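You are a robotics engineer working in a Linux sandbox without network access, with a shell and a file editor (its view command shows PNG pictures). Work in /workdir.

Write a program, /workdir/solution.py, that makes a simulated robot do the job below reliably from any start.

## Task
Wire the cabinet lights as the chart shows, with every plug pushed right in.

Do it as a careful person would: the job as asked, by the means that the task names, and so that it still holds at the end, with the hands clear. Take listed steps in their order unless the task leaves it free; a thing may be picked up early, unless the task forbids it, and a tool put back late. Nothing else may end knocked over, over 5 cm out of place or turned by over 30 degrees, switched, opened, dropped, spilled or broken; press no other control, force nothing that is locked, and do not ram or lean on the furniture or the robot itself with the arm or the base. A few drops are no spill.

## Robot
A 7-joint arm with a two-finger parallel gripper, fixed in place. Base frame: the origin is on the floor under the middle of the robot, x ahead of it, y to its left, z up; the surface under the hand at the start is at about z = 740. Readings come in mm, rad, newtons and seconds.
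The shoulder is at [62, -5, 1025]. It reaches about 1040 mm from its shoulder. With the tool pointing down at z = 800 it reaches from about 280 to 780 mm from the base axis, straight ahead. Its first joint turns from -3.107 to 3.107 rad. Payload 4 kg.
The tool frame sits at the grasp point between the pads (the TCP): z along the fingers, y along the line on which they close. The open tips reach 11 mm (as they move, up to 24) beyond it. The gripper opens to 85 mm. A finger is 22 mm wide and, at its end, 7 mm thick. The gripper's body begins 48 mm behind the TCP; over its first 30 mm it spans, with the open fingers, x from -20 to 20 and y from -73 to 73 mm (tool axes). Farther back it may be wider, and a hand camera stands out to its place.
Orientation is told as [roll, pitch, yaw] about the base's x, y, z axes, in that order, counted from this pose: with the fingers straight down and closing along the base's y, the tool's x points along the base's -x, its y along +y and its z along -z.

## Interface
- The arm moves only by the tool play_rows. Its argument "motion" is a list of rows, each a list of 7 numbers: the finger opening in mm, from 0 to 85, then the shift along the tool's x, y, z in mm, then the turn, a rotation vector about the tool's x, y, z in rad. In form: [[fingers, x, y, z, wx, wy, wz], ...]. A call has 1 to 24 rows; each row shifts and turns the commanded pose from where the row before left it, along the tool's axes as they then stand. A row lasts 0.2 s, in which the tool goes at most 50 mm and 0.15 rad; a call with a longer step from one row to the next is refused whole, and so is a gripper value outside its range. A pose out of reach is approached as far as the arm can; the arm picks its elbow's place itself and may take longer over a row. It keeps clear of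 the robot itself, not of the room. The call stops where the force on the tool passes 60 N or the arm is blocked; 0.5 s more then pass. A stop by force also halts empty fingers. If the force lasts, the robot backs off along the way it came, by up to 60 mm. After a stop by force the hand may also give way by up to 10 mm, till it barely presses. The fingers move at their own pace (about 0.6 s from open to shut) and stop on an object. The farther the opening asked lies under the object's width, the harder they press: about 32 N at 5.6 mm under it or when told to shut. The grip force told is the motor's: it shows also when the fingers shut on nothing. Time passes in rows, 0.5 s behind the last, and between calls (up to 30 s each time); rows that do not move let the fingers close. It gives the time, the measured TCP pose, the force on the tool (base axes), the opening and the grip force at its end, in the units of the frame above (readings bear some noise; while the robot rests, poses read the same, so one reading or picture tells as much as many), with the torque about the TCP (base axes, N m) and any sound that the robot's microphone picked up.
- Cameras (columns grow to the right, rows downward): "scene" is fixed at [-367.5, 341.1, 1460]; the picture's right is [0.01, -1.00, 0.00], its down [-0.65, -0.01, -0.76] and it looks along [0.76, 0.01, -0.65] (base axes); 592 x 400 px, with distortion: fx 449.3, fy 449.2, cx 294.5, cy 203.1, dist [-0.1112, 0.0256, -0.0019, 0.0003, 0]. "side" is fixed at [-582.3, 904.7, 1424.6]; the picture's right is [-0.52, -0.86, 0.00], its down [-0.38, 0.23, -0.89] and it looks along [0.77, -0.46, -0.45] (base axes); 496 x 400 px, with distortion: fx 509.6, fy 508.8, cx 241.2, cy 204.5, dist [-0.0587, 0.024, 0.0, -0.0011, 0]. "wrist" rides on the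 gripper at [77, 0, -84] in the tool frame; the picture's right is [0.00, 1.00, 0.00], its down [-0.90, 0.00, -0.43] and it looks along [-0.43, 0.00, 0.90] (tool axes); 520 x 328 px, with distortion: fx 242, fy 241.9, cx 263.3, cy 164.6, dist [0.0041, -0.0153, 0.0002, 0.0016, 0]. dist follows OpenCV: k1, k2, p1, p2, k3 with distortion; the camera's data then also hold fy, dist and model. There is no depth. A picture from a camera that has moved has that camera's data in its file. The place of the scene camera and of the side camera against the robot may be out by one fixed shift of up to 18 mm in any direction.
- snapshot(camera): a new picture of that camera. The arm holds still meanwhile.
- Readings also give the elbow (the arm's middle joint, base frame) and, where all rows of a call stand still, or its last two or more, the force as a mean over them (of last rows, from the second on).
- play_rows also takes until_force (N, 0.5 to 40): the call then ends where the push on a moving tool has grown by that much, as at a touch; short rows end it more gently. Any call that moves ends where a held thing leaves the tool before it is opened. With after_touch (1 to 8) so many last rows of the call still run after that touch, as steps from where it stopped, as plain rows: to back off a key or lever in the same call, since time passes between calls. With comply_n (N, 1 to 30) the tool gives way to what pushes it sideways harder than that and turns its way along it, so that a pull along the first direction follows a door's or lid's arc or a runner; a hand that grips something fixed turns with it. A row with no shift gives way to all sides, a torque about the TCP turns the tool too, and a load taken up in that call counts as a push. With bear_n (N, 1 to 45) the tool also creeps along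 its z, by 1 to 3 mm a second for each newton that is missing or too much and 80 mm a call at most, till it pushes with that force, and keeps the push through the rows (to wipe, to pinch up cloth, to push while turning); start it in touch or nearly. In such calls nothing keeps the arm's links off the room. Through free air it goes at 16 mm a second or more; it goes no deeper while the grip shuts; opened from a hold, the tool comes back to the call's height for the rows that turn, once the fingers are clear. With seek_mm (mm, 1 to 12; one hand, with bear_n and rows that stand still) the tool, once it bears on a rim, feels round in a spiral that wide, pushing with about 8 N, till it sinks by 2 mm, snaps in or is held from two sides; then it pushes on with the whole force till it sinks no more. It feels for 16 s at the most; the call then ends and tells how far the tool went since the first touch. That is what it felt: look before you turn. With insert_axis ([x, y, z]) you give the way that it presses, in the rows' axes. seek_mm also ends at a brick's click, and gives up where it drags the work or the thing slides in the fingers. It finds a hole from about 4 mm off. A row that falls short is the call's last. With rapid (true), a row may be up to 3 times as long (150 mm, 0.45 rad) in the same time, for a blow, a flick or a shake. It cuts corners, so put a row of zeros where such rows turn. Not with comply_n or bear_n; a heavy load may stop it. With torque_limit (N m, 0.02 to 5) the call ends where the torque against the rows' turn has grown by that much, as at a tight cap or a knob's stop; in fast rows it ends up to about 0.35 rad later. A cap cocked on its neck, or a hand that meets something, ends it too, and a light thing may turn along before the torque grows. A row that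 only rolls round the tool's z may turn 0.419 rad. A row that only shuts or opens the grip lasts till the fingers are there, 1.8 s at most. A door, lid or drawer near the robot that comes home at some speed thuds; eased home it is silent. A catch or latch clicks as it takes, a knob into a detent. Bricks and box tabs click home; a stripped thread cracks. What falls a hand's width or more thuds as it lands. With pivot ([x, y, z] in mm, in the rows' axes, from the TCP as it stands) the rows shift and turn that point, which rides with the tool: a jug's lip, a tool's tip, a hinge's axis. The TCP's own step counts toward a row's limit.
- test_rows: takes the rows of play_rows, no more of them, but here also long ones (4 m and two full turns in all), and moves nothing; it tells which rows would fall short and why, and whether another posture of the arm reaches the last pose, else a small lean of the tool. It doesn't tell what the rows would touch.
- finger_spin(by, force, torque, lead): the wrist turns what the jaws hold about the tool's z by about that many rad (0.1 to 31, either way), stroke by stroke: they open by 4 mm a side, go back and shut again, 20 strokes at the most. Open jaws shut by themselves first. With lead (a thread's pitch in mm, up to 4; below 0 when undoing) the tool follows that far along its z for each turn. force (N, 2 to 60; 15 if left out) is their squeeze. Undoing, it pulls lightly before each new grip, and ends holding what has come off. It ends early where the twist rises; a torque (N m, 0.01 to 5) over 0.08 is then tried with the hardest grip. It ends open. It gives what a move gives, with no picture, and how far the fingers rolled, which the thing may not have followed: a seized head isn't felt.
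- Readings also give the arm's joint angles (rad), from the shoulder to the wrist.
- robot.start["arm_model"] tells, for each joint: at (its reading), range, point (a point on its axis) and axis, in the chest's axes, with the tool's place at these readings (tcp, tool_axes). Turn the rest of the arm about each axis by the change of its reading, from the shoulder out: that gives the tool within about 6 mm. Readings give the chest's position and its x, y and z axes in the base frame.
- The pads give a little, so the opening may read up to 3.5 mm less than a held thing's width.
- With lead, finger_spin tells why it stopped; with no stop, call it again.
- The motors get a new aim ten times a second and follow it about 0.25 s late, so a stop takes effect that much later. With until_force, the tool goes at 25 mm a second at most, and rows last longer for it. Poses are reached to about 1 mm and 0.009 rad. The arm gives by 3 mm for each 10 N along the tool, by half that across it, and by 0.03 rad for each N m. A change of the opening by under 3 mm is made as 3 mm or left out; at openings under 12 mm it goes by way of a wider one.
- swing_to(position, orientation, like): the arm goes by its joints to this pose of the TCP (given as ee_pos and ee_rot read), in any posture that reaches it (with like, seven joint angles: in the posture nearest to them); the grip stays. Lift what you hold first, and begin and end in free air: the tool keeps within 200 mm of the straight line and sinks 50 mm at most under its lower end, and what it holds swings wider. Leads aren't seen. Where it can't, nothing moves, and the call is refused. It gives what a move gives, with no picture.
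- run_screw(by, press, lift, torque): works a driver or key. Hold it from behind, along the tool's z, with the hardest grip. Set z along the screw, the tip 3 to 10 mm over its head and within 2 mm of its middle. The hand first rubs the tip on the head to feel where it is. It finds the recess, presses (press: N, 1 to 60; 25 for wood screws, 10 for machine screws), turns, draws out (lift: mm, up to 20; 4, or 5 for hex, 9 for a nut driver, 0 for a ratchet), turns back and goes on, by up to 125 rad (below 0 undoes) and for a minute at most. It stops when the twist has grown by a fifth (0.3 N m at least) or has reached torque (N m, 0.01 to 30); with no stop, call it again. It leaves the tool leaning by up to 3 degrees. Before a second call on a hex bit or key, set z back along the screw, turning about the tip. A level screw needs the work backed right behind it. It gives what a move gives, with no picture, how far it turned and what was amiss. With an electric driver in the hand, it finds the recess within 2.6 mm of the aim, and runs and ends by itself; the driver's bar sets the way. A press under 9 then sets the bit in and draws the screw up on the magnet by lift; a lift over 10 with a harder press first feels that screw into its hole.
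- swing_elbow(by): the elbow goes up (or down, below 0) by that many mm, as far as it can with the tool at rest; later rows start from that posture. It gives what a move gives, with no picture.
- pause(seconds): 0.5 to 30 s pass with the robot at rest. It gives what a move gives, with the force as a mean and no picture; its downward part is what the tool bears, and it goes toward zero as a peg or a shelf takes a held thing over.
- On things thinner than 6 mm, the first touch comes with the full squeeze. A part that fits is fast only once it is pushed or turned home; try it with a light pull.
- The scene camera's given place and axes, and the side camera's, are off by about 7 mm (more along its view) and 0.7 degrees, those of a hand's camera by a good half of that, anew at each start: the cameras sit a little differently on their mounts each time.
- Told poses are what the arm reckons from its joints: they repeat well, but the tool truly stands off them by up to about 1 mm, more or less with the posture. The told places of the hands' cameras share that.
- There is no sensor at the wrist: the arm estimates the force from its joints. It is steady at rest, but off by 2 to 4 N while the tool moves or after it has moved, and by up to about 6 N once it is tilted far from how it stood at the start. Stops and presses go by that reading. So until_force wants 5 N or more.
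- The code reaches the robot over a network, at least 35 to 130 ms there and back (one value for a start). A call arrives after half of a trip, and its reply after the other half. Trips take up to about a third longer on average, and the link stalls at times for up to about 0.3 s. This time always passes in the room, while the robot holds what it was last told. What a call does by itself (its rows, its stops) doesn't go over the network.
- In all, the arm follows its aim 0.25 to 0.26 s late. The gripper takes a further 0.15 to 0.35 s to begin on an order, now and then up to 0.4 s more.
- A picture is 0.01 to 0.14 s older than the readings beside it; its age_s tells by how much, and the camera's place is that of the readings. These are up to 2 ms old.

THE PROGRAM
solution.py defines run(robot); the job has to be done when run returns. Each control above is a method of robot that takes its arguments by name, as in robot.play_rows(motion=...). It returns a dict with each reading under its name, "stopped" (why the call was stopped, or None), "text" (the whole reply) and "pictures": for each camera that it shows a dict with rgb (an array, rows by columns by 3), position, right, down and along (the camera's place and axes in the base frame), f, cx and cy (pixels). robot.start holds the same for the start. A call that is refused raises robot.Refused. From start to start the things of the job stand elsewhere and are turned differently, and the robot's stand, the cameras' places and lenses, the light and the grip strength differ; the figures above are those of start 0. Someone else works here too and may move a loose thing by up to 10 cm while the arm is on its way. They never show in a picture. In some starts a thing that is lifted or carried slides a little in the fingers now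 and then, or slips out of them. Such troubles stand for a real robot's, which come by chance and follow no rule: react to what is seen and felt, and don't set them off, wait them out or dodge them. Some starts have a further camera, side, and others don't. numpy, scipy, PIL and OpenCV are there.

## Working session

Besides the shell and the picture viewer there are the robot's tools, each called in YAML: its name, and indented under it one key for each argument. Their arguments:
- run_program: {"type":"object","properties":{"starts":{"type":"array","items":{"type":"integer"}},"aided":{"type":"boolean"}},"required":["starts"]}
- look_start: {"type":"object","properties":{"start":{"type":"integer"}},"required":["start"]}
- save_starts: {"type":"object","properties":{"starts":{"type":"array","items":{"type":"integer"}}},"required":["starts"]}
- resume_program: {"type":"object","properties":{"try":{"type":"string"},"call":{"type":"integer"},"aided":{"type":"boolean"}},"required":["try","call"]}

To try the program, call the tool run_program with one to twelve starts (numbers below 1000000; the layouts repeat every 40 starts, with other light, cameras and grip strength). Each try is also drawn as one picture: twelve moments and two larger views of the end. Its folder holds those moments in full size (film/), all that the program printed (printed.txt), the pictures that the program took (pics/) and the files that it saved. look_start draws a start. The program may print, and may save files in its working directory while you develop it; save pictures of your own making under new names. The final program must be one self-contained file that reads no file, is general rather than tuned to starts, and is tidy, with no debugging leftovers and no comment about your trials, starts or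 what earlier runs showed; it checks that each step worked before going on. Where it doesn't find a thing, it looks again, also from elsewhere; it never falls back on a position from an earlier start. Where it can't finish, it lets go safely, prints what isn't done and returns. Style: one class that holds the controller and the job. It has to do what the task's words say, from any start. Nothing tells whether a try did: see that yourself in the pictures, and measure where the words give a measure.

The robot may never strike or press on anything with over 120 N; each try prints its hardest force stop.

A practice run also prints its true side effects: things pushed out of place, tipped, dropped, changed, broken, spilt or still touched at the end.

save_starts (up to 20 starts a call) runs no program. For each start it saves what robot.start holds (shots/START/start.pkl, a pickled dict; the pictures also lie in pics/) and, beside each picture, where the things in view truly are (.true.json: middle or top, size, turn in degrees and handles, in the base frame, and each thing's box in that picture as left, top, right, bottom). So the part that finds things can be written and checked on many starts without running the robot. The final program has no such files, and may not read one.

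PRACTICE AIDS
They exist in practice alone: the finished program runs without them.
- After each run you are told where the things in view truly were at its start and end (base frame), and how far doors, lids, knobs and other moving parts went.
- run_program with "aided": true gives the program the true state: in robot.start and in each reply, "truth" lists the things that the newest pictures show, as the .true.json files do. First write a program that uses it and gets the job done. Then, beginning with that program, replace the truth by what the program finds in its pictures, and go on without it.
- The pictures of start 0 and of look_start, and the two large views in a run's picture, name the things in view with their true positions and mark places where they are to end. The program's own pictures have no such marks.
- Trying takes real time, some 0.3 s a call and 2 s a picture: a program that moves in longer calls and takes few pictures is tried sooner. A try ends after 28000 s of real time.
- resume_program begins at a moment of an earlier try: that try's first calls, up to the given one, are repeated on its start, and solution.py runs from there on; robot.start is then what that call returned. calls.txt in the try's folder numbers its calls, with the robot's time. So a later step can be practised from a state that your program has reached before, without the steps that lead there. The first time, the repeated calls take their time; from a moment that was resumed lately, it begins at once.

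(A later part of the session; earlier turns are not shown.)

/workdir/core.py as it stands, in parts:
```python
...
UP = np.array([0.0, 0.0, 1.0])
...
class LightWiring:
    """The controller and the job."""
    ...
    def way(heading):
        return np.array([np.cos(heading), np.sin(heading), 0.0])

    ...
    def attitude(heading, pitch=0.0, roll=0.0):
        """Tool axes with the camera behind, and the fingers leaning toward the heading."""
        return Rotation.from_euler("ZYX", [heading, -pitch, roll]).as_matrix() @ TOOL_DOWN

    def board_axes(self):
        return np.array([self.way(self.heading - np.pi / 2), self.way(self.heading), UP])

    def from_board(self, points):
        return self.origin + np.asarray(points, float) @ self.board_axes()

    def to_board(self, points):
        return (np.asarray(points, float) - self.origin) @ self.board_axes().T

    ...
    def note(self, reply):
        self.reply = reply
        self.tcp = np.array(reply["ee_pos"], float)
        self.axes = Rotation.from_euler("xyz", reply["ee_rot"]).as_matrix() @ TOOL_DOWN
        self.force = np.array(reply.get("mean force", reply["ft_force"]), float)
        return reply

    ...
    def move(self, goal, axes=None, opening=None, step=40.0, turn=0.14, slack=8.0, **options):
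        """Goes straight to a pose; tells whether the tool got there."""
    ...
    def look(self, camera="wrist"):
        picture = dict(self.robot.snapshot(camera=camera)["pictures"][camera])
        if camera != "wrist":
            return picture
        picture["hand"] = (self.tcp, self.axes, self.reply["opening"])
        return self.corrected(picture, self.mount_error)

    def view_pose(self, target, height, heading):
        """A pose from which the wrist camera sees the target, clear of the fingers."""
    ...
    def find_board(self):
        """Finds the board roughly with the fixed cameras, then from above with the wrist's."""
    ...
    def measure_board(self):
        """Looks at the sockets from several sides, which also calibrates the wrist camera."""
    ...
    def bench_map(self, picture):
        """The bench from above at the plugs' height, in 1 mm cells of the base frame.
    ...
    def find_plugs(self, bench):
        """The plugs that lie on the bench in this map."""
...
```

```bash
cd /workdir && cat core.py
```

```text
"""Wires the cabinet lights as the chart shows.

Units are mm, rad and N. The board frame has s along the socket faces (from the
driver's socket toward the lights), d in the direction of plugging in, and z up.
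"""
import cv2
import numpy as np
from scipy.optimize import least_squares
from scipy.spatial.transform import Rotation

TABLE = 740.0
SOCKET_Z = TABLE + 50
UNIT_TOP = TABLE + 64
SOCKETS = {"driver OUT": 0, "sensor IN": 51, "sensor OUT": 87, "splitter IN": 129,
           "splitter 1": 165, "splitter 2": 201, "splitter 3": 237,
           "light 1": 286, "light 2": 347, "light 3": 408}
# The board, the driver, the sensor and splitter, the lights: s, d and height over the bench.
BOARD_BOXES = [(-29, 441, -1, 121, 17, 37), (-24, 24, -1, 111, 36, 65), (35, 252, -1, 56, 36, 65),
               (257, 437, -1, 84, 36, 65)]
PLUG_SCORE = 0.3
UP = np.array([0.0, 0.0, 1.0])
TOOL_DOWN = np.diag([-1.0, 1.0, -1.0])
CAMERA_IN_TOOL = np.array([77.0, 0.0, -84.0])
SHOULDER = np.array([60.0, 0.0, 1025.0])
PLUG_Z = TABLE + 7
PLUG_TIP, PLUG_FRONT, PLUG_BACK, PLUG_TAIL = 24.0, 15.0, -13.0, -24.0
WIDE = 85.0


class Unfinished(Exception):
    """A step could not be carried out."""


class LightWiring:
    """The controller and the job."""

    def __init__(self, robot):
        self.robot = robot
        self.note(robot.start)
        self.aim, self.aim_axes = self.tcp, self.axes
        self.opening = WIDE
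        self.mount_error = np.zeros(6)
        self.origin, self.heading = np.zeros(3), 0.0

    # ---------------------------------------------------------------- geometry

    @staticmethod
    def way(heading):
        return np.array([np.cos(heading), np.sin(heading), 0.0])

    @staticmethod
    def attitude(heading, pitch=0.0, roll=0.0):
        """Tool axes with the camera behind, and the fingers leaning toward the heading."""
        return Rotation.from_euler("ZYX", [heading, -pitch, roll]).as_matrix() @ TOOL_DOWN

    def board_axes(self):
        return np.array([self.way(self.heading - np.pi / 2), self.way(self.heading), UP])

    def from_board(self, points):
        return self.origin + np.asarray(points, float) @ self.board_axes()

    def to_board(self, points):
        return (np.asarray(points, float) - self.origin) @ self.board_axes().T

    @staticmethod
    def tip_reach(opening):
        """How far the finger tips stand beyond the TCP."""
        return np.sqrt(57.0 ** 2 - (opening / 2 - 6) ** 2) - 33

    @staticmethod
    def in_reach(tcp, axes, limit=722.0):
        return 300 < np.linalg.norm(tcp - 309.5 * axes[:, 2] - SHOULDER) < limit

    # ------------------------------------------------------------------ motion

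    def note(self, reply):
        self.reply = reply
        self.tcp = np.array(reply["ee_pos"], float)
        self.axes = Rotation.from_euler("xyz", reply["ee_rot"]).as_matrix() @ TOOL_DOWN
        self.force = np.array(reply.get("mean force", reply["ft_force"]), float)
        return reply

    @staticmethod
    def rows_between(start, start_axes, goal, goal_axes, opening, step, turn):
        shift = np.asarray(goal, float) - start
        spin = Rotation.from_matrix(start_axes.T @ goal_axes).as_rotvec()
        n = max(1, int(np.ceil(max(np.linalg.norm(shift) / step, np.linalg.norm(spin) / turn))))
        rows = []
        for i in range(n):
            axes = start_axes @ Rotation.from_rotvec(spin * i / n).as_matrix()
            rows.append([float(x) for x in (opening, *(axes.T @ shift / n), *(spin / n))])
        return rows

    def move(self, goal, axes=None, opening=None, step=40.0, turn=0.14, slack=8.0, **options):
        """Goes straight to a pose; tells whether the tool got there."""
        axes = self.aim_axes if axes is None else axes
        self.opening = self.opening if opening is None else opening
        rows = self.rows_between(self.aim, self.aim_axes, goal, axes, self.opening, step, turn)
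        for first in range(0, len(rows), 24):
            part = rows[first:first + 24]
            reply = self.note(self.robot.play_rows(motion=part, **options))
            for row in part:
                self.aim = self.aim + self.aim_axes @ row[1:4]
                self.aim_axes = self.aim_axes @ Rotation.from_rotvec(row[4:]).as_matrix()
            turned = Rotation.from_matrix(self.axes.T @ self.aim_axes).magnitude()
            if reply["stopped"] or np.linalg.norm(self.tcp - self.aim) > slack or turned > 0.06:
                self.aim, self.aim_axes = self.tcp, self.axes
                return False
        return True

    def swing(self, goal, axes):
        """Goes by the joints to a posture with the wrist flipped, where joint 7 has room."""
        azimuth = np.arctan2(goal[1], goal[0])
        like = [azimuth - 0.3, 0.6, -0.45, 1.3, 0.35 - np.pi, -1.3, 0.0]
        angles = Rotation.from_matrix(axes @ TOOL_DOWN).as_euler("xyz")
        try:
            self.note(self.robot.swing_to(position=[float(x) for x in goal],
                                          orientation=[float(x) for x in angles],
                                          like=[float(x) for x in like]))
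        except self.robot.Refused:
            return False
        arrived = not self.reply["stopped"] and np.linalg.norm(self.tcp - goal) < 5
        self.aim, self.aim_axes = (np.array(goal), axes) if arrived else (self.tcp, self.axes)
        return arrived

    # ----------------------------------------------------------------- cameras

    def look(self, camera="wrist"):
        picture = dict(self.robot.snapshot(camera=camera)["pictures"][camera])
        if camera != "wrist":
            return picture
        picture["hand"] = (self.tcp, self.axes, self.reply["opening"])
        return self.corrected(picture, self.mount_error)

    def view_pose(self, target, height, heading):
        """A pose from which the wrist camera sees the target, clear of the fingers."""
        outward = np.arctan2(target[1], target[0] - SHOULDER[0])
        swerve = (outward - heading + np.pi) % (2 * np.pi) - np.pi
        for effort in np.arange(0, 1.01, 0.05):
            way, pitch = heading + swerve * min(1, 2 * effort), 0.7 * effort
            axes = self.attitude(way, pitch)
            camera = target - height * np.tan(0.3 + 0.8 * pitch) * self.way(way)
            camera[2] = TABLE + height
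            tcp = camera - axes @ CAMERA_IN_TOOL
            if self.in_reach(tcp, axes, 712):
                return tcp, axes
        axes = self.attitude(heading)
        tcp = SHOULDER + 430 * self.way(outward)
        tcp[2] = TABLE + height - 84
        return tcp, axes

    @staticmethod
    def corrected(picture, error):
        """The picture with its camera shifted and turned in the camera's own axes."""
        axes = np.array([picture["right"], picture["down"], picture["along"]]).T
        right, down, along = (axes @ Rotation.from_rotvec(error[3:]).as_matrix()).T
        return dict(picture, position=picture["position"] + axes @ error[:3],
                    right=right, down=down, along=along)

    @staticmethod
    def project(picture, points):
        """Pixels of points in the base frame; far outside the picture if out of view."""
        offset = np.asarray(points, float) - picture["position"]
        depth = np.maximum(offset @ picture["along"], 1e-3)
        x, y = offset @ picture["right"] / depth, offset @ picture["down"] / depth
        k1, k2, p1, p2, k3 = picture.get("dist", np.zeros(5))
        square = x * x + y * y
        r2 = np.minimum(square, 2.2)
        gain = 1 + k1 * r2 + k2 * r2 ** 2 + k3 * r2 ** 3
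        u = picture["f"] * (x * gain + 2 * p1 * x * y + p2 * (r2 + 2 * x * x)) + picture["cx"]
        v = (picture.get("fy", picture["f"]) * (y * gain + p1 * (r2 + 2 * y * y) + 2 * p2 * x * y)
             + picture["cy"])
        return np.where((square < 6)[..., None], np.stack([u, v], -1), -999.0)

    def free_view(self, picture, margin=4.0):
        """1 where the fingers don't cover the picture."""
        free = np.ones(picture["rgb"].shape[:2], np.uint8)
        if "hand" in picture:
            tcp, axes, opening = picture["hand"]
            tip, y = self.tip_reach(opening), opening / 2
            pieces = [(11, y, y + 14, tip - 42, tip), (15, y - 3, y + 32, tip - 54, tip - 36),
                      (18, y - 14, 80, tip - 64, tip - 50)]
            for half, inner, outer, top, bottom in pieces:
                for side in (-1, 1):
                    corners = [(a, side * b, c) for a in (-half - margin, half + margin)
                               for b in (inner - margin, outer + margin)
                               for c in (top, bottom + margin)]
                    pixels = self.project(picture, tcp + np.array(corners) @ axes.T)
                    cv2.fillConvexPoly(free, cv2.convexHull(pixels.astype(np.int32)), 0)
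        return free

    def sample(self, picture, points, image=None):
        """The picture's colours (or another image's values) at a grid of points."""
        image = picture["rgb"] if image is None else image
        pixels = self.project(picture, points).astype(np.float32)
        return cv2.remap(image.astype(np.float32), pixels[..., 0], pixels[..., 1], cv2.INTER_LINEAR)

    @staticmethod
    def grid(first, second, third):
        """Points with columns along the first coordinate and rows along the other that varies."""
        a, b, c = np.meshgrid(first, second, third, indexing="ij")
        points = np.stack([a, b, c], -1)
        return np.swapaxes(points.reshape(len(first), -1, 3), 0, 1)

    # ------------------------------------------------------- finding the board

    @staticmethod
    def tones(rgb):
        """Log brightness and warmth of colours."""
        rgb = rgb + 8.0
        return np.log(rgb.mean(-1)), (rgb[..., 0] - rgb[..., 2]) / rgb.sum(-1)

    @staticmethod
    def board_pattern(s, d):
        """Brightness and warmth of the board's top, as seen from above."""
        tone = np.full(s.shape + (2,), (-0.35, 0.2), np.float32)
        tone[(s > -28) & (s < 441) & (d > 0) & (d < 120)] = (-0.9, 0.3)
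        tone[(abs(s) < 23) & (d > 0) & (d < 110)] = (-1.5, 0.0)
        tone[(abs(s - 69) < 33) & (d > 0) & (d < 55)] = (-0.55, -0.04)
        tone[(abs(s - 183) < 68) & (d > 0) & (d < 46)] = (0.0, 0.0)
        for light in (286, 347, 408):
            radius = np.hypot(s - light, d - 55)
            tone[(radius < 28) | ((abs(s - light) < 13) & (d > 0) & (d < 55))] = (-0.35, 0.0)
            tone[radius < 23] = (0.0, 0.04)
        return tone

    def match_board(self, picture, centre, span, headings, cell):
        """The best (score, origin, heading) of the board within span of a centre."""
        xs, ys = (np.arange(c - span - 260, c + span + 260, cell) for c in centre[:2])
        tones = self.tones(self.sample(picture, self.grid(xs, ys, [UNIT_TOP])))
        n = int(260 / cell)
        y, x = np.mgrid[-n:n + 1, -n:n + 1] * cell
        best = (-1.0, np.zeros(3), 0.0)
        for heading in headings:
            s = x * np.sin(heading) - y * np.cos(heading) + 205
            d = x * np.cos(heading) + y * np.sin(heading) + 55
            mask = ((s > -35) & (s < 448) & (d > -8) & (d < 112)).astype(np.float32)
            pattern, score = self.board_pattern(s, d), 0
            for k, (tone, noise) in enumerate(zip(tones, (0.1, 0.02))):
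                weight = (pattern[..., k] - pattern[..., k][mask > 0].mean()) * mask
                spread = (cv2.filter2D(tone * tone, -1, mask)
                          - cv2.filter2D(tone, -1, mask) ** 2 / mask.sum())
                score = score + (cv2.filter2D(tone, -1, weight / np.linalg.norm(weight))
                                 / np.sqrt(np.maximum(spread, 0) + mask.sum() * noise ** 2) / 2)
            row, column = np.unravel_index(score.argmax(), score.shape)
            if score.max() > best[0]:
                origin = (np.array([xs[column], ys[row], 0.0]) - 55 * self.way(heading)
                          - 205 * self.way(heading - np.pi / 2))
                best = (float(score.max()), origin, heading)
        return best

    def find_board(self):
        """Finds the board roughly with the fixed cameras, then from above with the wrist's."""
        headings = np.radians(np.arange(-90, 91, 3))
        pictures = self.robot.start["pictures"]
        fixed = [name for name in pictures if name != "wrist"]
        for azimuth in (None, -0.6, 0.0, 0.6, 1.2):
            if azimuth is not None:
                self.swing(400 * self.way(azimuth) + 1120 * UP, self.attitude(azimuth))
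                pictures = {name: self.look(name) for name in fixed + ["wrist"]}
            score = 0
            for name in sorted(pictures, key=lambda name: name == "wrist"):
                if score < 0.6:
                    match = self.match_board(pictures[name], (300, 0), 600, headings, 4.0)
                    if match[0] > score:
                        score, self.origin, self.heading = match
            if score < 0.45:
                continue
            axes = self.attitude(self.heading)
            if not any(self.swing(self.from_board([s, -50, 1090]), axes) for s in (205, 100, 300)):
                continue
            self.move(self.from_board([205, -10, 1000]), axes)
            near = self.heading + np.radians(np.arange(-6, 6.1, 0.75))
            score, self.origin, self.heading = self.match_board(
                self.look(), self.from_board([205, 55, 0]), 100, near, 2.0)
            if score > 0.55:
                return
        raise Unfinished("the board with the lights was not found")

    def find_hole(self, picture, s, span, free):
        """The pixel of the socket's hole near s, or None where it doesn't show."""
        cell = 0.25
        steps = np.arange(-span - 5, span + 5 + cell / 2, cell)
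        points = self.from_board(self.grid(s + steps, [0.0], SOCKET_Z + steps))
        light = np.log(self.sample(picture, points).mean(-1) + 8)
        y, x = np.mgrid[-20:21, -20:21] * cell
        radius, sector = np.hypot(x, y), np.floor(np.arctan2(y, x) / (np.pi / 3)) % 6
        rim = (radius > 3.1) & (radius < 4.0)

        def mean(mask):
            return cv2.filter2D(light, -1, (mask / mask.sum()).astype(np.float32))

        middle = mean(radius < 2.6)
        weakest = np.min([mean(rim & (sector == k)) for k in range(6)], 0) - middle
        response = cv2.GaussianBlur(mean(rim) - middle, (0, 0), 1.5)
        weakest[:20], weakest[-20:], weakest[:, :20], weakest[:, -20:] = -1, -1, -1, -1
        row, column = np.unravel_index(weakest.argmax(), weakest.shape)
        window = np.s_[row - 6:row + 7, column - 6:column + 7]
        around = points[row - 18:row + 19, column - 18:column + 19]
        if weakest.max() < 0.12 or self.sample(picture, around, free).min() < 0.99:
            return None
        weight = np.maximum(response[window] - 0.8 * response[window].max(), 0)
        centre = (points[window] * weight[..., None]).sum((0, 1)) / weight.sum()
        return self.project(picture, centre)

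    def fit_sockets(self, pictures, span):
        """Fits the board's pose and the wrist camera's mounting error to the holes seen."""
        sightings = []
        for picture in pictures:
            true = self.corrected(picture, self.mount_error)
            free = self.free_view(true)
            for s in SOCKETS.values():
                sight = self.to_board(true["position"]) - (s, 0, SOCKET_Z)
                if -sight[1] > 0.45 * np.linalg.norm(sight) and np.linalg.norm(sight) < 260:
                    pixel = self.find_hole(true, s, span, free)
                    if pixel is not None:
                        sightings.append((picture, s, pixel))

        def misses(x):
            self.origin, self.heading = np.array([x[0], x[1], 0.0]), x[2]
            off = [self.project(self.corrected(picture, x[3:]), self.from_board([s, 0, SOCKET_Z]))
                   - pixel for picture, s, pixel in sightings]
            return np.concatenate([np.ravel(off), x[3:6] / 8, x[6:] / 0.015])

        start = np.r_[self.origin[:2], self.heading, self.mount_error]
        if len(sightings) < 12:
            return 0
        fit = least_squares(misses, start, loss="soft_l1", x_scale="jac")
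        off = np.linalg.norm(misses(fit.x)[:-6].reshape(-1, 2), axis=1)
        self.mount_error = fit.x[3:]
        self.log("fit", len(off), np.round(np.percentile(off, [50, 90, 100]), 2), fit.x.round(3))
        return int((off < 3).sum())

    def measure_board(self):
        """Looks at the sockets from several sides, which also calibrates the wrist camera."""
        views = [(25, -45, 105, 0.0, 0.25), (50, -40, 105, -0.8, 0.2), (183, -45, 115, 0.0, -0.1),
                 (219, -45, 100, 0.0, 0.25), (350, -40, 105, 0.8, 0.2), (378, -45, 105, 0.0, 0.25)]
        pictures = []
        for shift in (0, 25):
            self.mount_error = np.zeros(6)
            for s, d, height, turn, pitch in views:
                if self.move(self.from_board([s + shift, d, TABLE + height]),
                             self.attitude(self.heading + turn, pitch)):
                    pictures.append(self.look())
            if self.fit_sockets(pictures, 10) and self.fit_sockets(pictures, 3) >= 16:
                return
        raise Unfinished("the sockets were not found")

    # ------------------------------------------------------- finding the leads

    def board_shadow(self, picture):
        """1 where the board and its units cover the picture."""
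        covered = np.zeros(picture["rgb"].shape[:2], np.uint8)
        for s0, s1, d0, d1, z0, z1 in BOARD_BOXES:
            corners = [(s, d, TABLE + z) for s in (s0, s1) for d in (d0, d1) for z in (z0, z1)]
            s = np.linspace(0, 1, 9)[:, None, None]
            points = self.from_board(corners)
            pixels = self.project(picture, points[:4] * s + points[4:] * (1 - s)).reshape(-1, 2)
            pixels = pixels[pixels[:, 0] != -999]
            if len(pixels) > 2:
                cv2.fillConvexPoly(covered, cv2.convexHull(pixels.astype(np.int32)), 1)
        return covered

    def bench_map(self, picture):
        """The bench from above at the plugs' height, in 1 mm cells of the base frame.

        'pale' is near 1 on leads and near 0 on wood, 'light' is the log brightness against
        the wood's, and 'seen' tells where the bench shows at all.
        """
        height = picture["position"][2] - PLUG_Z
        centre = picture["position"] + picture["along"] * height
        span = min(1.45 * height, 430)
        xs, ys = (np.arange(round(c - span), c + span) for c in centre[:2])
        points = self.grid(xs, ys, [PLUG_Z])
        clear = self.free_view(picture, 1.5) & (1 - self.board_shadow(picture))
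        seen = self.sample(picture, points, clear) > 0.99
        seen &= np.linalg.norm(points - picture["position"], axis=-1) < 2.1 * height
        rgb = self.sample(picture, points) + 8
        warm, light = np.log(rgb[..., 0] / rgb[..., 2]), np.log(rgb.mean(-1))
        wood = seen & (warm > np.percentile(warm[seen], 85) - 0.15)
        level = np.median(warm[wood])
        weight = (wood & (warm < level + 0.15)).astype(np.float32)

        def local(values):
            return ((cv2.blur(values * weight, (71, 71)) + 0.02 * np.median(values[wood]))
                    / (cv2.blur(weight, (71, 71)) + 0.02))

        light -= local(light)
        pale = np.clip((local(warm) - warm - 0.03) / 0.25, 0, 1)
        return {"corner": np.array([xs[0], ys[0]]), "pale": pale * seen, "light": light,
                "seen": seen.astype(np.float32), "camera": picture["position"]}

    @staticmethod
    def at(bench, layer, points):
        """A layer of the bench map at points of the base frame."""
        cells = (np.asarray(points)[..., :2] - bench["corner"]).astype(np.float32)
        flat = cells.reshape(1, -1, 2)
        values = cv2.remap(bench[layer], flat[..., 0], flat[..., 1], cv2.INTER_LINEAR)
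        return values.reshape(cells.shape[:-1])

    @staticmethod
    def plug_outline(along, across, smear=(0.0, 0.0)):
        """Distance outside a plug's outline; smear is how far its top seems shifted."""
        half, x = (PLUG_FRONT - PLUG_BACK) / 2, along - (PLUG_FRONT + PLUG_BACK) / 2
        normal = np.array([-smear[1], smear[0]]) / (np.hypot(*smear) + 1e-6)
        body = np.maximum(np.maximum(abs(x) - half - 0.9 * abs(smear[0]),
                                     abs(across) - 7 - 0.9 * abs(smear[1])),
                          abs(x * normal[0] + across * normal[1])
                          - half * abs(normal[0]) - 7 * abs(normal[1]))
        radius = np.interp(along, [PLUG_TAIL - 1, PLUG_TAIL, PLUG_BACK], [2.0, 2.8, 4.0])
        cord = np.maximum(abs(across) - radius * np.hypot(1, smear[1] / 7), along)
        return np.minimum(body, cord)

    def fit_plug(self, bench, x, y, heading):
        """Fits a plug's outline to the bench map, from a first guess."""
        along, across = np.mgrid[-32:25, -17:18].astype(float)
        first = np.array([x, y, PLUG_Z])
        points = (first + along[..., None] * self.way(heading)
                  + across[..., None] * self.way(heading + np.pi / 2))
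        pale, seen = self.at(bench, "pale", points), self.at(bench, "seen", points) > 0.99
        sight = first - bench["camera"]
        slant, blur = 7 * sight / -sight[2], 0.35 + np.linalg.norm(sight) / 600

        def model(pose):
            ways = np.array([self.way(pose[2]), self.way(pose[2] + np.pi / 2)])
            local = (points - (pose[0], pose[1], PLUG_Z)) @ ways.T
            outside = self.plug_outline(local[..., 0], local[..., 1], ways @ slant)
            barrel = (local[..., 0] > PLUG_FRONT) & (abs(local[..., 1]) < 4.5) & (outside > 0)
            return local, outside, seen & ~barrel

        used = model((x, y, heading))[2]
        fit = least_squares(
            lambda pose: (1 / (1 + np.exp(model(pose)[1] / blur)) - pale)[used], (x, y, heading),
            x_scale=(1, 1, 0.05), loss="soft_l1", f_scale=0.3, max_nfev=12, ftol=1e-3)
        local, outside, used = model(fit.x)
        along, across = local[..., 0], local[..., 1]
        core = (outside < -2.5) & (along > PLUG_BACK)
        rim = (outside > 1.5) & (outside < 4.5) & used
        parts = [1 - pale[rim & (along > PLUG_BACK) & (across > 0)],
                 1 - pale[rim & (along > PLUG_BACK) & (across < 0)],
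                 1 - pale[rim & (along < PLUG_BACK)], 1 - pale[rim & (along > PLUG_FRONT)]]
        if not core.any() or seen[core].mean() < 0.85 or min(map(len, parts)) < 10:
            return None
        tail = pale[(outside < -0.7) & (along < PLUG_BACK - 5) & seen]
        score = (pale[core & seen].mean() ** 2 * np.mean([part.mean() for part in parts])
                 * (0.5 + 0.5 * tail.mean() if len(tail) > 10 else 0.75))
        top = self.at(bench, "light", points[core & seen] + slant * (1, 1, 0))
        light = np.percentile(top, 60)
        return {"at": np.array([fit.x[0], fit.x[1], PLUG_Z]), "heading": fit.x[2], "score": score,
                "light": light,
                "colour": "black" if light < -0.45 else "grey" if light < 0.15 else "white"}

    def find_plugs(self, bench):
        """The plugs that lie on the bench in this map."""
        pale = cv2.resize(bench["pale"], None, fx=0.5, fy=0.5, interpolation=cv2.INTER_AREA)
        y, x = np.mgrid[-17:18, -17:18] * 2.0
        headings = np.radians(np.arange(0, 360, 10))
        responses = []
        for heading in headings:
            along = x * np.cos(heading) + y * np.sin(heading)
            outside = self.plug_outline(along, y * np.cos(heading) - x * np.sin(heading))
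            inside, rim = (outside < 0) & (along > -28), (outside > 3) & (outside < 8) & (along > -28)
            kernel = inside / inside.sum() - rim / rim.sum()
            responses.append(cv2.filter2D(pale, -1, kernel.astype(np.float32)))
        best, which = np.max(responses, 0), np.argmax(responses, 0)
        rows, columns = np.nonzero((best > 0.42) & (best == cv2.dilate(best, np.ones((7, 7)))))
        found = []
        for i in np.argsort(-best[rows, columns])[:16]:
            x, y = bench["corner"] + (2 * columns[i] + 0.5, 2 * rows[i] + 0.5)
            heading = headings[which[rows[i], columns[i]]]
            found += [self.fit_plug(bench, x, y, heading + turn) for turn in (0, np.pi)]
        plugs = []
        for plug in sorted(filter(None, found), key=lambda plug: -plug["score"]):
            if plug["score"] > PLUG_SCORE and all(
                    np.linalg.norm(plug["at"] - other["at"]) > 12 for other in plugs):
                plugs.append(plug)
        return plugs

    def log(self, *words):
        pass
```

```bash
cd /workdir && cat tools.py dev.py e_plugs.py mk.sh t_survey.py t_swing.py
```

```text
import pickle, json, numpy as np, cv2, os
from PIL import Image
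def load(s):
    return pickle.load(open(f'/workdir/shots/{s}/start.pkl','rb'))
def truth(s):
    out={}
    for c in ('scene','wrist','side'):
        p=f'/workdir/shots/{s}/pics/000_{c}.true.json'
        if os.path.exists(p):
            for t in json.load(open(p))['things']:
                out[(t['name'],tuple(t['centre']))]=t
    return list(out.values())
def grid(ims,cols,path,scale=1):
    h=max(i.shape[0] for i in ims); w=max(i.shape[1] for i in ims)
    rows=(len(ims)+cols-1)//cols
    G=np.zeros((rows*h,cols*w,3),np.uint8)
    for k,i in enumerate(ims):
        if i.ndim==2: i=np.dstack([i]*3)
        G[k//cols*h:k//cols*h+i.shape[0],k%cols*w:k%cols*w+i.shape[1]]=i
    if scale!=1: G=cv2.resize(G,None,fx=scale,fy=scale,interpolation=cv2.INTER_CUBIC if scale>1 else cv2.INTER_AREA)
    Image.fromarray(G).save(path)
def project(c,P):
    P=np.asarray(P,float)-c['position']
    x=P@c['right'];y=P@c['down'];z=P@c['along']
    z=np.where(z>1,z,np.nan)
    x=x/z;y=y/z
    k1,k2,p1,p2,k3=c['dist'];r2=x*x+y*y
    r2=np.where(r2<2.2,r2,np.nan)
    g=1+k1*r2+k2*r2*r2+k3*r2**3
    xd=x*g+2*p1*x*y+p2*(r2+2*x*x);yd=y*g+p1*(r2+2*y*y)+2*p2*x*y
    return np.stack([c['f']*xd+c['cx'],c['fy']*yd+c['cy']],-1)
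def rays(c,uv):
    uv=np.asarray(uv,float).reshape(-1,1,2)
    K=np.array([[c['f'],0,c['cx']],[0,c['fy'],c['cy']],[0,0,1]])
    n=cv2.undistortPoints(uv,K,np.array(c['dist'],float)).reshape(-1,2)
    return n[:,:1]*c['right']+n[:,1:]*c['down']+c['along']
def onplane(c,uv,z):
    r=rays(c,uv); return c['position']+r*((z-c['position'][2])/r[:,2:])
def ortho(c,o,ex,ey,w,h):
    i,j=np.meshgrid(np.arange(w),np.arange(h))
    P=np.asarray(o,float)+i[...,None]*np.asarray(ex,float)+j[...,None]*np.asarray(ey,float)
    uv=np.nan_to_num(project(c,P),nan=-10).astype(np.float32)
    return cv2.remap(c['rgb'],uv[...,0],uv[...,1],cv2.INTER_CUBIC)
from tools import *
import glob, importlib, core
from core import *
class Fake:
    start=load(0)
def job(D):
    J=LightWiring(Fake); J.origin,J.heading,J.mount_error=D['origin'],D['heading'],D['mount']; return J
SURV={int(f.split('start')[1].split('/')[0]):f for f in sorted(glob.glob('/workdir/runs/00[89]*/survey.pkl'))}
def surv(s): return pickle.load(open(SURV[s],'rb'))
from dev import *
import time
E=[];FP=[];Ls={'b':[],'g':[],'w':[]};miss=[];t0=time.time();n=0
for s in SURV:
    D=surv(s);J=job(D);T=[t for t in truth(s) if 'plug' in t['name']]
    for k,p in enumerate(D['pics']):
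        b=J.bench_map(p);P=J.find_plugs(b);n+=1
        hit=set()
        for q in P:
            d=[np.linalg.norm(q['at']-t['centre']) for t in T];j=np.argmin(d);t=T[j]
            if d[j]<8:
                hit.add(j);h=np.radians(t['yaw']+90);e=q['at']-t['centre']
                E.append((s,k,p['position'][2]-740,e@J.way(h),e@J.way(h+np.pi/2),(np.degrees(q['heading']-h)+180)%360-180,q['score']));Ls[t['name'][0]].append(q['light'])
            else: FP.append((s,k,J.to_board(q['at'])[:2].round().tolist(),round(q['score'],2),round(d[j]),round(q['light'],2)))
        for j,t in enumerate(T):
            u=J.way(np.radians(t['yaw']+90))
            if j not in hit and J.at(b,'seen',np.array(t['centre'])+np.array([[-25],[0],[20]])*u).min()>.99: miss.append((s,k,j,J.to_board(t['centre'])[:2].round().tolist()))
E=np.array(E);print(len(E),(time.time()-t0)/n)
np.set_printoptions(suppress=True,precision=2,linewidth=150)
for m in (E[:,2]<250,E[:,2]>250): print(np.percentile(E[m,3:],[0,2,16,50,84,98,100],axis=0).T)
print(E[(abs(E[:,5])>5)|(E[:,6]<.5)]);print('FP',FP);print('miss',miss)
for k in Ls: print(k,np.percentile(Ls[k],[0,5,50,95,100]))
#!/bin/bash
cat /workdir/core.py /workdir/$1 > /workdir/solution.py

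import pickle
def run(robot):
    J=LightWiring(robot)
    J.find_board(); J.measure_board()
    pics=[]
    def at(p,h,hd):
        t,R=J.view_pose(np.array(p,float),h,hd)
        if not J.move(t,R): print('short',np.round(J.tcp-t),J.reply['joint angles'])
        pics.append(J.look()); pics[-1]['elbow']=J.reply['elbow']
    J.move(J.tcp+100*UP)
    T=[t for t in robot.start['truth'] if 'plug' in t['name']]
    at(J.from_board([-110,70,TABLE]),320,J.heading)
    for t in T[:1]: at(t['centre'],200,np.radians(t['yaw']+90))
    at(J.from_board([560,70,TABLE]),320,J.heading)
    for t in (T[3],T[-1]): at(t['centre'],200,np.radians(t['yaw']+90))
    pickle.dump(dict(origin=J.origin,heading=J.heading,mount=J.mount_error,pics=pics),open('survey.pkl','wb'))

def run(robot):
    J=LightWiring(robot)
    old=J.swing
    def sw(p,R):
        r=old(p,R);print(r,p.round(),J.reply['joint angles'],J.reply['time_s']);return r
    J.swing=sw
    print(J.reply['joint angles'])
    J.find_board();print(J.reply['joint angles'])
    for k in range(2):
        J.swing(J.from_board([205,-10,1050-30*k]),J.attitude(J.heading))
```

View /workdir/start0/pics/000_scene.png

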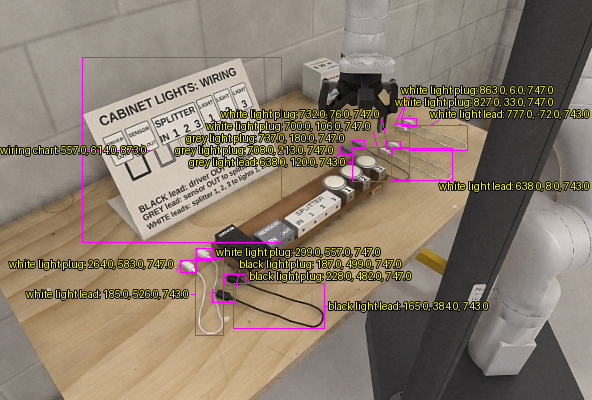

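```bash
cd /workdir && cat base.py && ls runs/006_start0 runs/006_start0/* | head -60 && cat runs/006_start0/printed.txt | head -40; cat shots/0/pics/000_scene.true.json | head -c 2500
```

```text
import numpy as np, cv2, pickle, time
from scipy.spatial.transform import Rotation as Rot
R0=np.diag([-1.,1.,-1.])
def rot_of(rpy): return Rot.from_euler('xyz',rpy).as_matrix()@R0
def rpy_of(R): return Rot.from_matrix(R@R0.T).as_euler('xyz')
def frame(yaw,pitch=0.,roll=0.):
    # pitch>0: fingers lean toward the heading
    return Rot.from_euler('z',yaw).as_matrix()@Rot.from_euler('y',-pitch).as_matrix()@Rot.from_euler('x',roll).as_matrix()@R0
class B:
    def __init__(s,robot):
        s.r=robot; s.take(robot.start); s.cp=s.p.copy(); s.cR=s.R.copy(); s.g=85.; s.n=0; s.log=[]
    def take(s,o):
        s.o=o; s.p=np.array(o['ee_pos'],float); s.R=rot_of(o['ee_rot']); return o
    def rows(s,p,R,step=45.,turn=.14,g=None,p0=None,R0_=None):
        p0=s.cp if p0 is None else p0; Ra=s.cR if R0_ is None else R0_
        g=s.g if g is None else g
        d=np.asarray(p,float)-p0; w=Rot.from_matrix(Ra.T@R).as_rotvec()
        n=max(1,int(np.ceil(max(np.linalg.norm(d)/step,np.linalg.norm(w)/turn))))
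        out=[]
        for i in range(n):
            Ri=Ra@Rot.from_rotvec(w*i/n).as_matrix()
            out.append([float(g),*map(float,Ri.T@d/n),*map(float,w/n)])
        return out
    def play(s,rows,**k):
        for i in range(0,len(rows),24):
            o=s.take(s.r.play_rows(motion=rows[i:i+24],**k))
            if o['stopped']: print('STOP',o['stopped']); s.cp=s.p.copy(); s.cR=s.R.copy(); break
            for r in rows[i:i+24]:
                s.cp=s.cp+s.cR@np.array(r[1:4]); s.cR=s.cR@Rot.from_rotvec(r[4:]).as_matrix()
        s.g=rows[-1][0]
        return o
    def go(s,p,R=None,step=45.,g=None,**k):
        R=s.cR if R is None else R
        o=s.play(s.rows(p,R,step,g=g),**k)
        print('go',np.round(p,1),'err',np.round(s.p-p,1),np.round(Rot.from_matrix(R.T@s.R).as_rotvec(),4),'F',o['ft_force'],'open',o['opening'],'t',o['time_s'],'q',np.round(o['joint angles'],2).tolist())
        return o
    def snap(s,name,cam='wrist'):
        o=s.r.snapshot(camera=cam)
        c=o['pictures'][cam]; c['tcp']=s.p.copy(); c['R']=s.R.copy(); c['opening']=s.o['opening']
        pickle.dump(c,open(name+'.pkl','wb')); return c
    def swing(s,p,R,like=None):
        k={} if like is None else {'like':list(map(float,like))}
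        o=s.take(s.r.swing_to(position=list(map(float,p)),orientation=list(map(float,rpy_of(R))),**k))
        s.cp=np.array(p,float); s.cR=R
        print('swing',np.round(s.p-p,1),o['stopped'],o['joint angles'],o['time_s']); return o
    def tr(s,word,cam='scene'):
        o=s.r.snapshot(camera=cam)
        print([(t['centre'],t.get('yaw'),t.get('tilt')) for t in o.get('truth',[]) if word in t['name'] and 'plug' in t['name']])
runs/006_start0/calls.txt
runs/006_start0/film.png
runs/006_start0/i10.pkl
runs/006_start0/i14.pkl
runs/006_start0/i18.pkl
runs/006_start0/i22.pkl
runs/006_start0/i6.pkl
runs/006_start0/printed.txt
runs/006_start0/s0.pkl
runs/006_start0/s1.pkl
runs/006_start0/s2.pkl
runs/006_start0/s3.pkl
runs/006_start0/s4.pkl
runs/006_start0/s5.pkl
runs/006_start0/s6.pkl
runs/006_start0/s7.pkl
runs/006_start0/s8.pkl
runs/006_start0/s9.pkl
runs/006_start0/solution.py
runs/006_start0/w0.pkl
runs/006_start0/w1.pkl
runs/006_start0/w10.pkl
runs/006_start0/w11.pkl
runs/006_start0/w2.pkl
runs/006_start0/w3.pkl
runs/006_start0/w4.pkl
runs/006_start0/w5.pkl
runs/006_start0/w6.pkl
runs/006_start0/w7.pkl
runs/006_start0/w8.pkl
runs/006_start0/w9.pkl

runs/006_start0:
calls.txt
film
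film.png
i10.pkl
i14.pkl
i18.pkl
i22.pkl
i6.pkl
pics
printed.txt
s0.pkl
s1.pkl
s2.pkl
s3.pkl
s4.pkl
s5.pkl
s6.pkl
s7.pkl
s8.pkl
s9.pkl
solution.py
w0.pkl
w1.pkl
w10.pkl
w11.pkl
w2.pkl
w3.pkl
swing [ 0.  -0.1 -0.3] None [0.422, 1.073, 0.426, 0.578, -0.37, 1.534, -2.599] 15.1
go [708. 213. 790.] err [-0.5 -0.1 -0.1] [0.002 0.    0.002] F [-1.2, 1.3, -0.3] open 31.7 t 16.4 q [0.44, 1.16, 0.41, 0.76, -0.39, 1.28, -2.57]
go [708.  213.  765.5] err [ 0.2 -0.2 -0.8] [0.002 0.001 0.002] F [-0.1, 1.7, 0.5] open 31.7 t 17.5 q [0.44, 1.19, 0.4, 0.77, -0.39, 1.24, -2.56]
go [686.8 191.8 865. ] err [ 0.2 -0.2  0.6] [-0.002  -0.002  -0.0016] F [-0.6, 1.3, -0.2] open 13.9 t 20.8 q [0.44, 1.0, 0.41, 0.86, -0.36, 1.34, -2.48]
[([687.0, 191.0, 847.0], -45.0, 90), ([737.0, 180.0, 747.0], -48.0, 90)]
go [665.6 170.6 965. ] err [-0.4  0.   0.3] [-0.002  -0.002  -0.0016] F [-0.3, 0.3, -0.6] open 13.9 t 22.8 q [0.43, 0.86, 0.43, 0.83, -0.32, 1.51, -2.47]
[([665.0, 171.0, 948.0], -45.0, 90), ([742.0, 173.0, 747.0], -129.0, 90)]
go [ 644.4  149.4 1065. ] err [-0.8 -0.3  1.1] [-0.002  -0.004  -0.0016] F [-0.1, 1.0, -0.1] open 13.9 t 24.7 q [0.39, 0.77, 0.44, 0.67, -0.31, 1.74, -2.47]
[([644.0, 149.0, 1048.0], -45.0, 90), ([742.0, 174.0, 754.0], -154.0, 58)]
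go [ 623.1  128.1 1165. ] err [ 0.9  1.2 -6.9] [-0.002  -0.006  -0.0016] F [-0.1, 2.1, -0.9] open 13.9 t 27.2 q [0.22, 0.79, -0.01, 0.29, 0.0, 2.06, -2.58]
[([624.0, 129.0, 1140.0], -45.0, 90), ([539.0, 57.0, 768.0], 139.0, 7)]
go [ 235.4  302.3 1165. ] err [ 50.3 -21.9  -8.3] [ 0.003  -0.003  -0.0016] F [-0.3, 1.5, -0.2] open 13.9 t 32.3 q [1.84, 0.16, 1.15, 1.42, -0.14, 1.66, -3.06]
[([286.0, 281.0, 1139.0], -45.0, 90), ([238.0, 241.0, 764.0], 142.0, 5)]
go [ 235.4  302.3 1065. ] err [ 50.3 -21.8  85.7] [ 0.003  -0.002  -0.0016] F [0.5, 0.9, 0.5] open 13.9 t 33.2 q [1.83, 0.16, 1.15, 1.43, -0.14, 1.64, -3.06]
[([285.0, 280.0, 1133.0], -45.0, 90), ([238.0, 241.0, 764.0], 142.0, 5)]
go [235.4 302.3 965. ] err [ 50.3 -21.8 185.7] [ 0.003  -0.002  -0.0016] F [0.3, 1.0, 0.4] open 13.9 t 34.2 q [1.84, 0.16, 1.15, 1.44, -0.14, 1.64, -3.06]
[([285.0, 280.0, 1133.0], -45.0, 90), ([238.0, 241.0, 764.0], 142.0, 5)]
go [235.4 302.3 865. ] err [ 50.3 -21.8 285.7] [ 0.003  -0.002  -0.0016] F [0.2, 0.9, 0.8] open 13.9 t 35.2 q [1.84, 0.16, 1.15, 1.44, -0.14, 1.64, -3.06]
[([285.0, 280.0, 1133.0], -45.0, 90), ([238.0, 241.0, 764.0], 142.0, 5)]
go [235.4 302.3 810. ] err [ 50.3 -21.8 340.7] [ 0.003  -0.002  -0.0016] F [0.3, 0.9, 0.6] open 13.9 t 36.1 q [1.84, 0.16, 1.15, 1.44, -0.14, 1.64, -3.06]
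[([285.0, 280.0, 1133.0], -45.0, 90), ([238.0, 241.0, 764.0], 142.0, 5)]
go [274.3 341.2 809.5] err [ 50.  -21.7 340.4] [ 0.003  -0.002  -0.0016] F [-0.3, 0.8, 0.6] open 13.9 t 38.1 q [1.61, 0.34, 1.11, 1.27, -0.31, 1.7, -2.92]
[([324.0, 320.0, 1132.0], -45.0, 90), ([243.0, 245.0, 763.0], 142.0, 11)]
go [280.6 347.6 809.5] err [ 50.7 -21.4 340.5] [ 0.004  -0.002   0.0004] F [-0.8, -0.4, -0.6] open 13.9 t 39.0 q [1.57, 0.37, 1.1, 1.24, -0.33, 1.72, -2.91]
    26 5.3 [-0.8  0.2 -0.5] [0.28, -0.21, -0.09] None []
go [282.  349.  809.5] err [ 50.2 -21.8 340.3] [ 0.003  -0.002  -0.0016] F [-0.8, 0.4, -0.4] open 13.9 t 40.8 q [1.57, 0.37, 1.1, 1.24, -0.33, 1.72, -2.91]
    24 4.0 [-0.4  0.8 -0.1] [0.07, -0.39, -0.18] None []
go [283.5 350.4 809.5] err [ 50.1 -21.6 340.6] [ 0.004  -0.002   0.0004] F [-1.9, 0.4, -1.2] open 13.9 t 42.6 q [1.56, 0.38, 1.1, 1.23, -0.34, 1.72, -2.9]
    22 1.8 [-1.2  1.5 -1.2] [0.08, -0.46, -0.13] None []
[([333.0, 329.0, 1132.0], -45.0, 90), ([248.0, 249.0, 763.0], 140.0, 12)]
go [284.9 351.8 809.5] err [ 50.  -21.5 340.6] [ 0.004  -0.002  -0.0016] F [-0.6, 1.0, -1.3] open 13.9 t 44.5 q [1.55, 0.39, 1.09, 1.22, -0.34, 1.73, -2.9]
    20 -0.1 [ 0.5  1.2 -1.3] [-0.06, -0.2, 0.03] None []
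go [286.3 353.3 809.5] err [ 50.4 -21.4 341. ] [ 0.004  -0.002  -0.0016] F [-1.0, -0.1, -1.6] open 13.9 t 46.4 q [1.54, 0.39, 1.09, 1.21, -0.35, 1.73, -2.9]
    18 -2.5 [-0.7  0.4 -1.5] [0.21, -0.07, -0.02] None []
[([336.0, 332.0, 1133.0], -45.0, 90), ([252.0, 252.0, 763.0], 140.0, 12)]
go [287.7 354.7 809.5] err [ 49.9 -21.8 340.8] [ 0.004  -0.002  -0.0016] F [-0.1, 1.2, -0.4] open 13.9 t 48.4 q [1.54, 0.4, 1.09, 1.21, -0.35, 1.73, -2.9]
    16 -3.9 [ 0.6  0.8 -0.3] [0.03, -0.1, -0.07] None []
go [289.1 356.1 809.5] err [ 50.2 -21.8 341. ] [ 0.004  -0.002  -0.0016] F [-0.8, 1.8, -0.7] open 13.9 t 50.2 q [1.53, 0.4, 1.09, 1.2, -0.36, 1.74, -2.9]
    14 -6.1 [ 0.5  1.9 -0.7] [-0.03, -0.26, 0.09] None []
[([339.0, 334.0, 1133.0], -45.0, 90), ([256.0, 254.0, 763.0], 140.0, 11)]
{"time_s": 0.0, "things": [{"name": "black light lead", "centre": [165.0, 384.0, 743.0], "corners": [[179.0, 478.0, 747.0], [121.0, 316.0, 742.0], [150.0, 305.0, 742.0], [220.0, 462.0, 747.0]], "top_z": 747.0, "box": [233, 283, 324, 328]}, {"name": "black light plug", "centre": [187.0, 499.0, 747.0], "size": [14.0, 14.0, 48.0], "yaw": -22.0, "tilt": 90, "foot_top_z": [740.0, 754.0], "box": [212, 289, 235, 302]}, {"name": "black light plug", "centre": [228.0, 482.0, 747.0], "size": [14.0, 14.0, 48.0], "yaw": -22.0, "tilt": 90, "foot_top_z": [740.0, 754.0], "box": [224, 274, 245, 285]}, {"name": "grey light lead", "centre": [638.0, 120.0, 743.0], "corners": [[570.0, 78.0, 742.0], [589.0, 57.0, 742.0], [721.0, 165.0, 747.0], [692.0, 198.0, 747.0]], "top_z": 747.0, "box": [352, 147, 409, 181]}, {"name": "grey light plug", "centre": [708.0, 213.0, 747.0], "size": [14.0, 14.0, 48.0], "yaw": -48.0, "tilt": 90, "foot_top_z": [740.0, 754.0], "box": [340, 145, 353, 154]}, {"name": "grey light plug", "centre":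 [737.0, 180.0, 747.0], "size": [14.0, 14.0, 48.0], "yaw": -48.0, "tilt": 90, "foot_top_z": [740.0, 754.0], "box": [351, 140, 364, 148]}, {"name": "white light lead", "centre": [185.0, 526.0, 743.0], "corners": [[105.0, 524.0, 742.0], [112.0, 496.0, 742.0], [286.0, 539.0, 747.0], [251.0, 566.0, 747.0]], "top_z": 747.0, "box": [195, 258, 223, 335]}, {"name": "white light plug", "centre": [264.0, 583.0, 747.0], "size": [14.0, 14.0, 48.0], "yaw": -38.0, "tilt": 90, "foot_top_z": [740.0, 754.0], "box": [180, 260, 196, 272]}, {"name": "white light plug", "centre": [299.0, 557.0, 747.0], "size": [14.0, 14.0, 48.0], "yaw": -38.0, "tilt": 90, "foot_top_z": [740.0, 754.0], "box": [196, 248, 212, 260]}, {"name": "white light lead", "centre": [638.0, 8.0, 743.0], "corners": [[685.0, 90.0, 747.0], [574.0, -39.0, 742.0], [595.0, -58.0, 742.0], [718.0, 60.0, 747.0]], "top_z": 747.0, "box": [391, 148, 452, 180]}, {"name": "white light plug", "centre": [700.0, 106.0, 747.0], "size": [14.0, 14.0, 48.0], "yaw": -43.0, "tilt": 90, "foot_top_z": [740.0, 754.0], "box": [377, 147, 392, 155]}, {"name": "white light plug", "centre": [732.0, 76.0, 747.0], "size": [14.0, 14.0, 48.0], "yaw": -43.0, "tilt": 90, "foot_top_z": [740.0, 754.0], "box": [386, 141, 400, 149]}, {"name": "white light lead", "centre": [777.0, -72.0, 743.0], "corners": [[814.0, 15.0, 747.0], [718.0, -127.0, 742.0], [742.0, -143.0, 742.0], [850.0, -11.0, 747.0]], "top_z": 747.0, "box": [409, 125, 467, 150]}, {"name": 
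```

```bash
cd /workdir && cat > t_ins.py <<'EOF'

import pickle
def run(robot):
    J=LightWiring(robot)
    J.log=lambda *a:print(*a)
    J.find_board(); J.measure_board()
    print('q',J.reply['joint angles'])
    J.move(J.tcp+100*UP)
    T=[t for t in robot.start['truth'] if 'black' in t['name'] and 'plug' in t['name']][0]
    t,R=J.view_pose(np.array(T['centre']),200,np.radians(T['yaw']+90)); J.move(t,R)
    pic=J.look(); P=J.find_plugs(J.bench_map(pic))
    p=min(P,key=lambda p:np.linalg.norm(p['at']-T['centre'])); print(p,T['centre'],T['yaw'])
    h=np.radians(T['yaw']+90); R=J.attitude(h); g=p['at']-2*J.way(h); g[2]=765.5
    J.move(g+30*UP,R,30); J.move(g,step=10); J.move(g,opening=0); print(J.reply['opening'],J.reply['gripper_force'])
    pics={'bench':J.look()}
    J.move(g+70*UP)
    R=J.attitude(J.heading)
    J.move(J.from_board([-60,-60,840]),R)
    J.move(J.from_board([0,-26-12,790+18.5]),R); pics['front']=J.look()
    print([ (J.to_board(t['centre']).round(1),t['yaw']) for t in robot.snapshot(camera='scene')['truth'] if 'black light plug' in t['name']])
    print('state',J.origin.tolist(),J.heading,J.mount_error.tolist(),J.aim.tolist())
    pickle.dump(dict(origin=J.origin,heading=J.heading,mount=J.mount_error,pics=pics),open('survey.pkl','wb'))
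    L=[]
    for d in np.arange(-28,-10,1.0):
        J.move(J.from_board([0,d,808.5]),R); J.note(robot.pause(seconds=0.5))
        print(d,J.to_board(J.tcp).round(1),(J.board_axes()@J.force).round(1),np.round(J.reply['moment'],2),J.reply['stopped'],J.reply.get('sound'),J.reply.get('sounds'))
        if abs(J.force).max()>45: break
    print(J.reply['text'])
    print([ (J.to_board(t['centre']).round(1),t['yaw'],t['tilt']) for t in robot.snapshot(camera='scene')['truth'] if 'black light plug' in t['name']])
    pics['home']=J.look()
    J.move(J.aim,opening=24);J.move(J.aim+40*UP,step=10);pics['after']=J.look()
    pickle.dump(dict(origin=J.origin,heading=J.heading,mount=J.mount_error,pics=pics),open('survey.pkl','wb'))
EOF
./mk.sh t_ins.py
```

```text
(no output)
```

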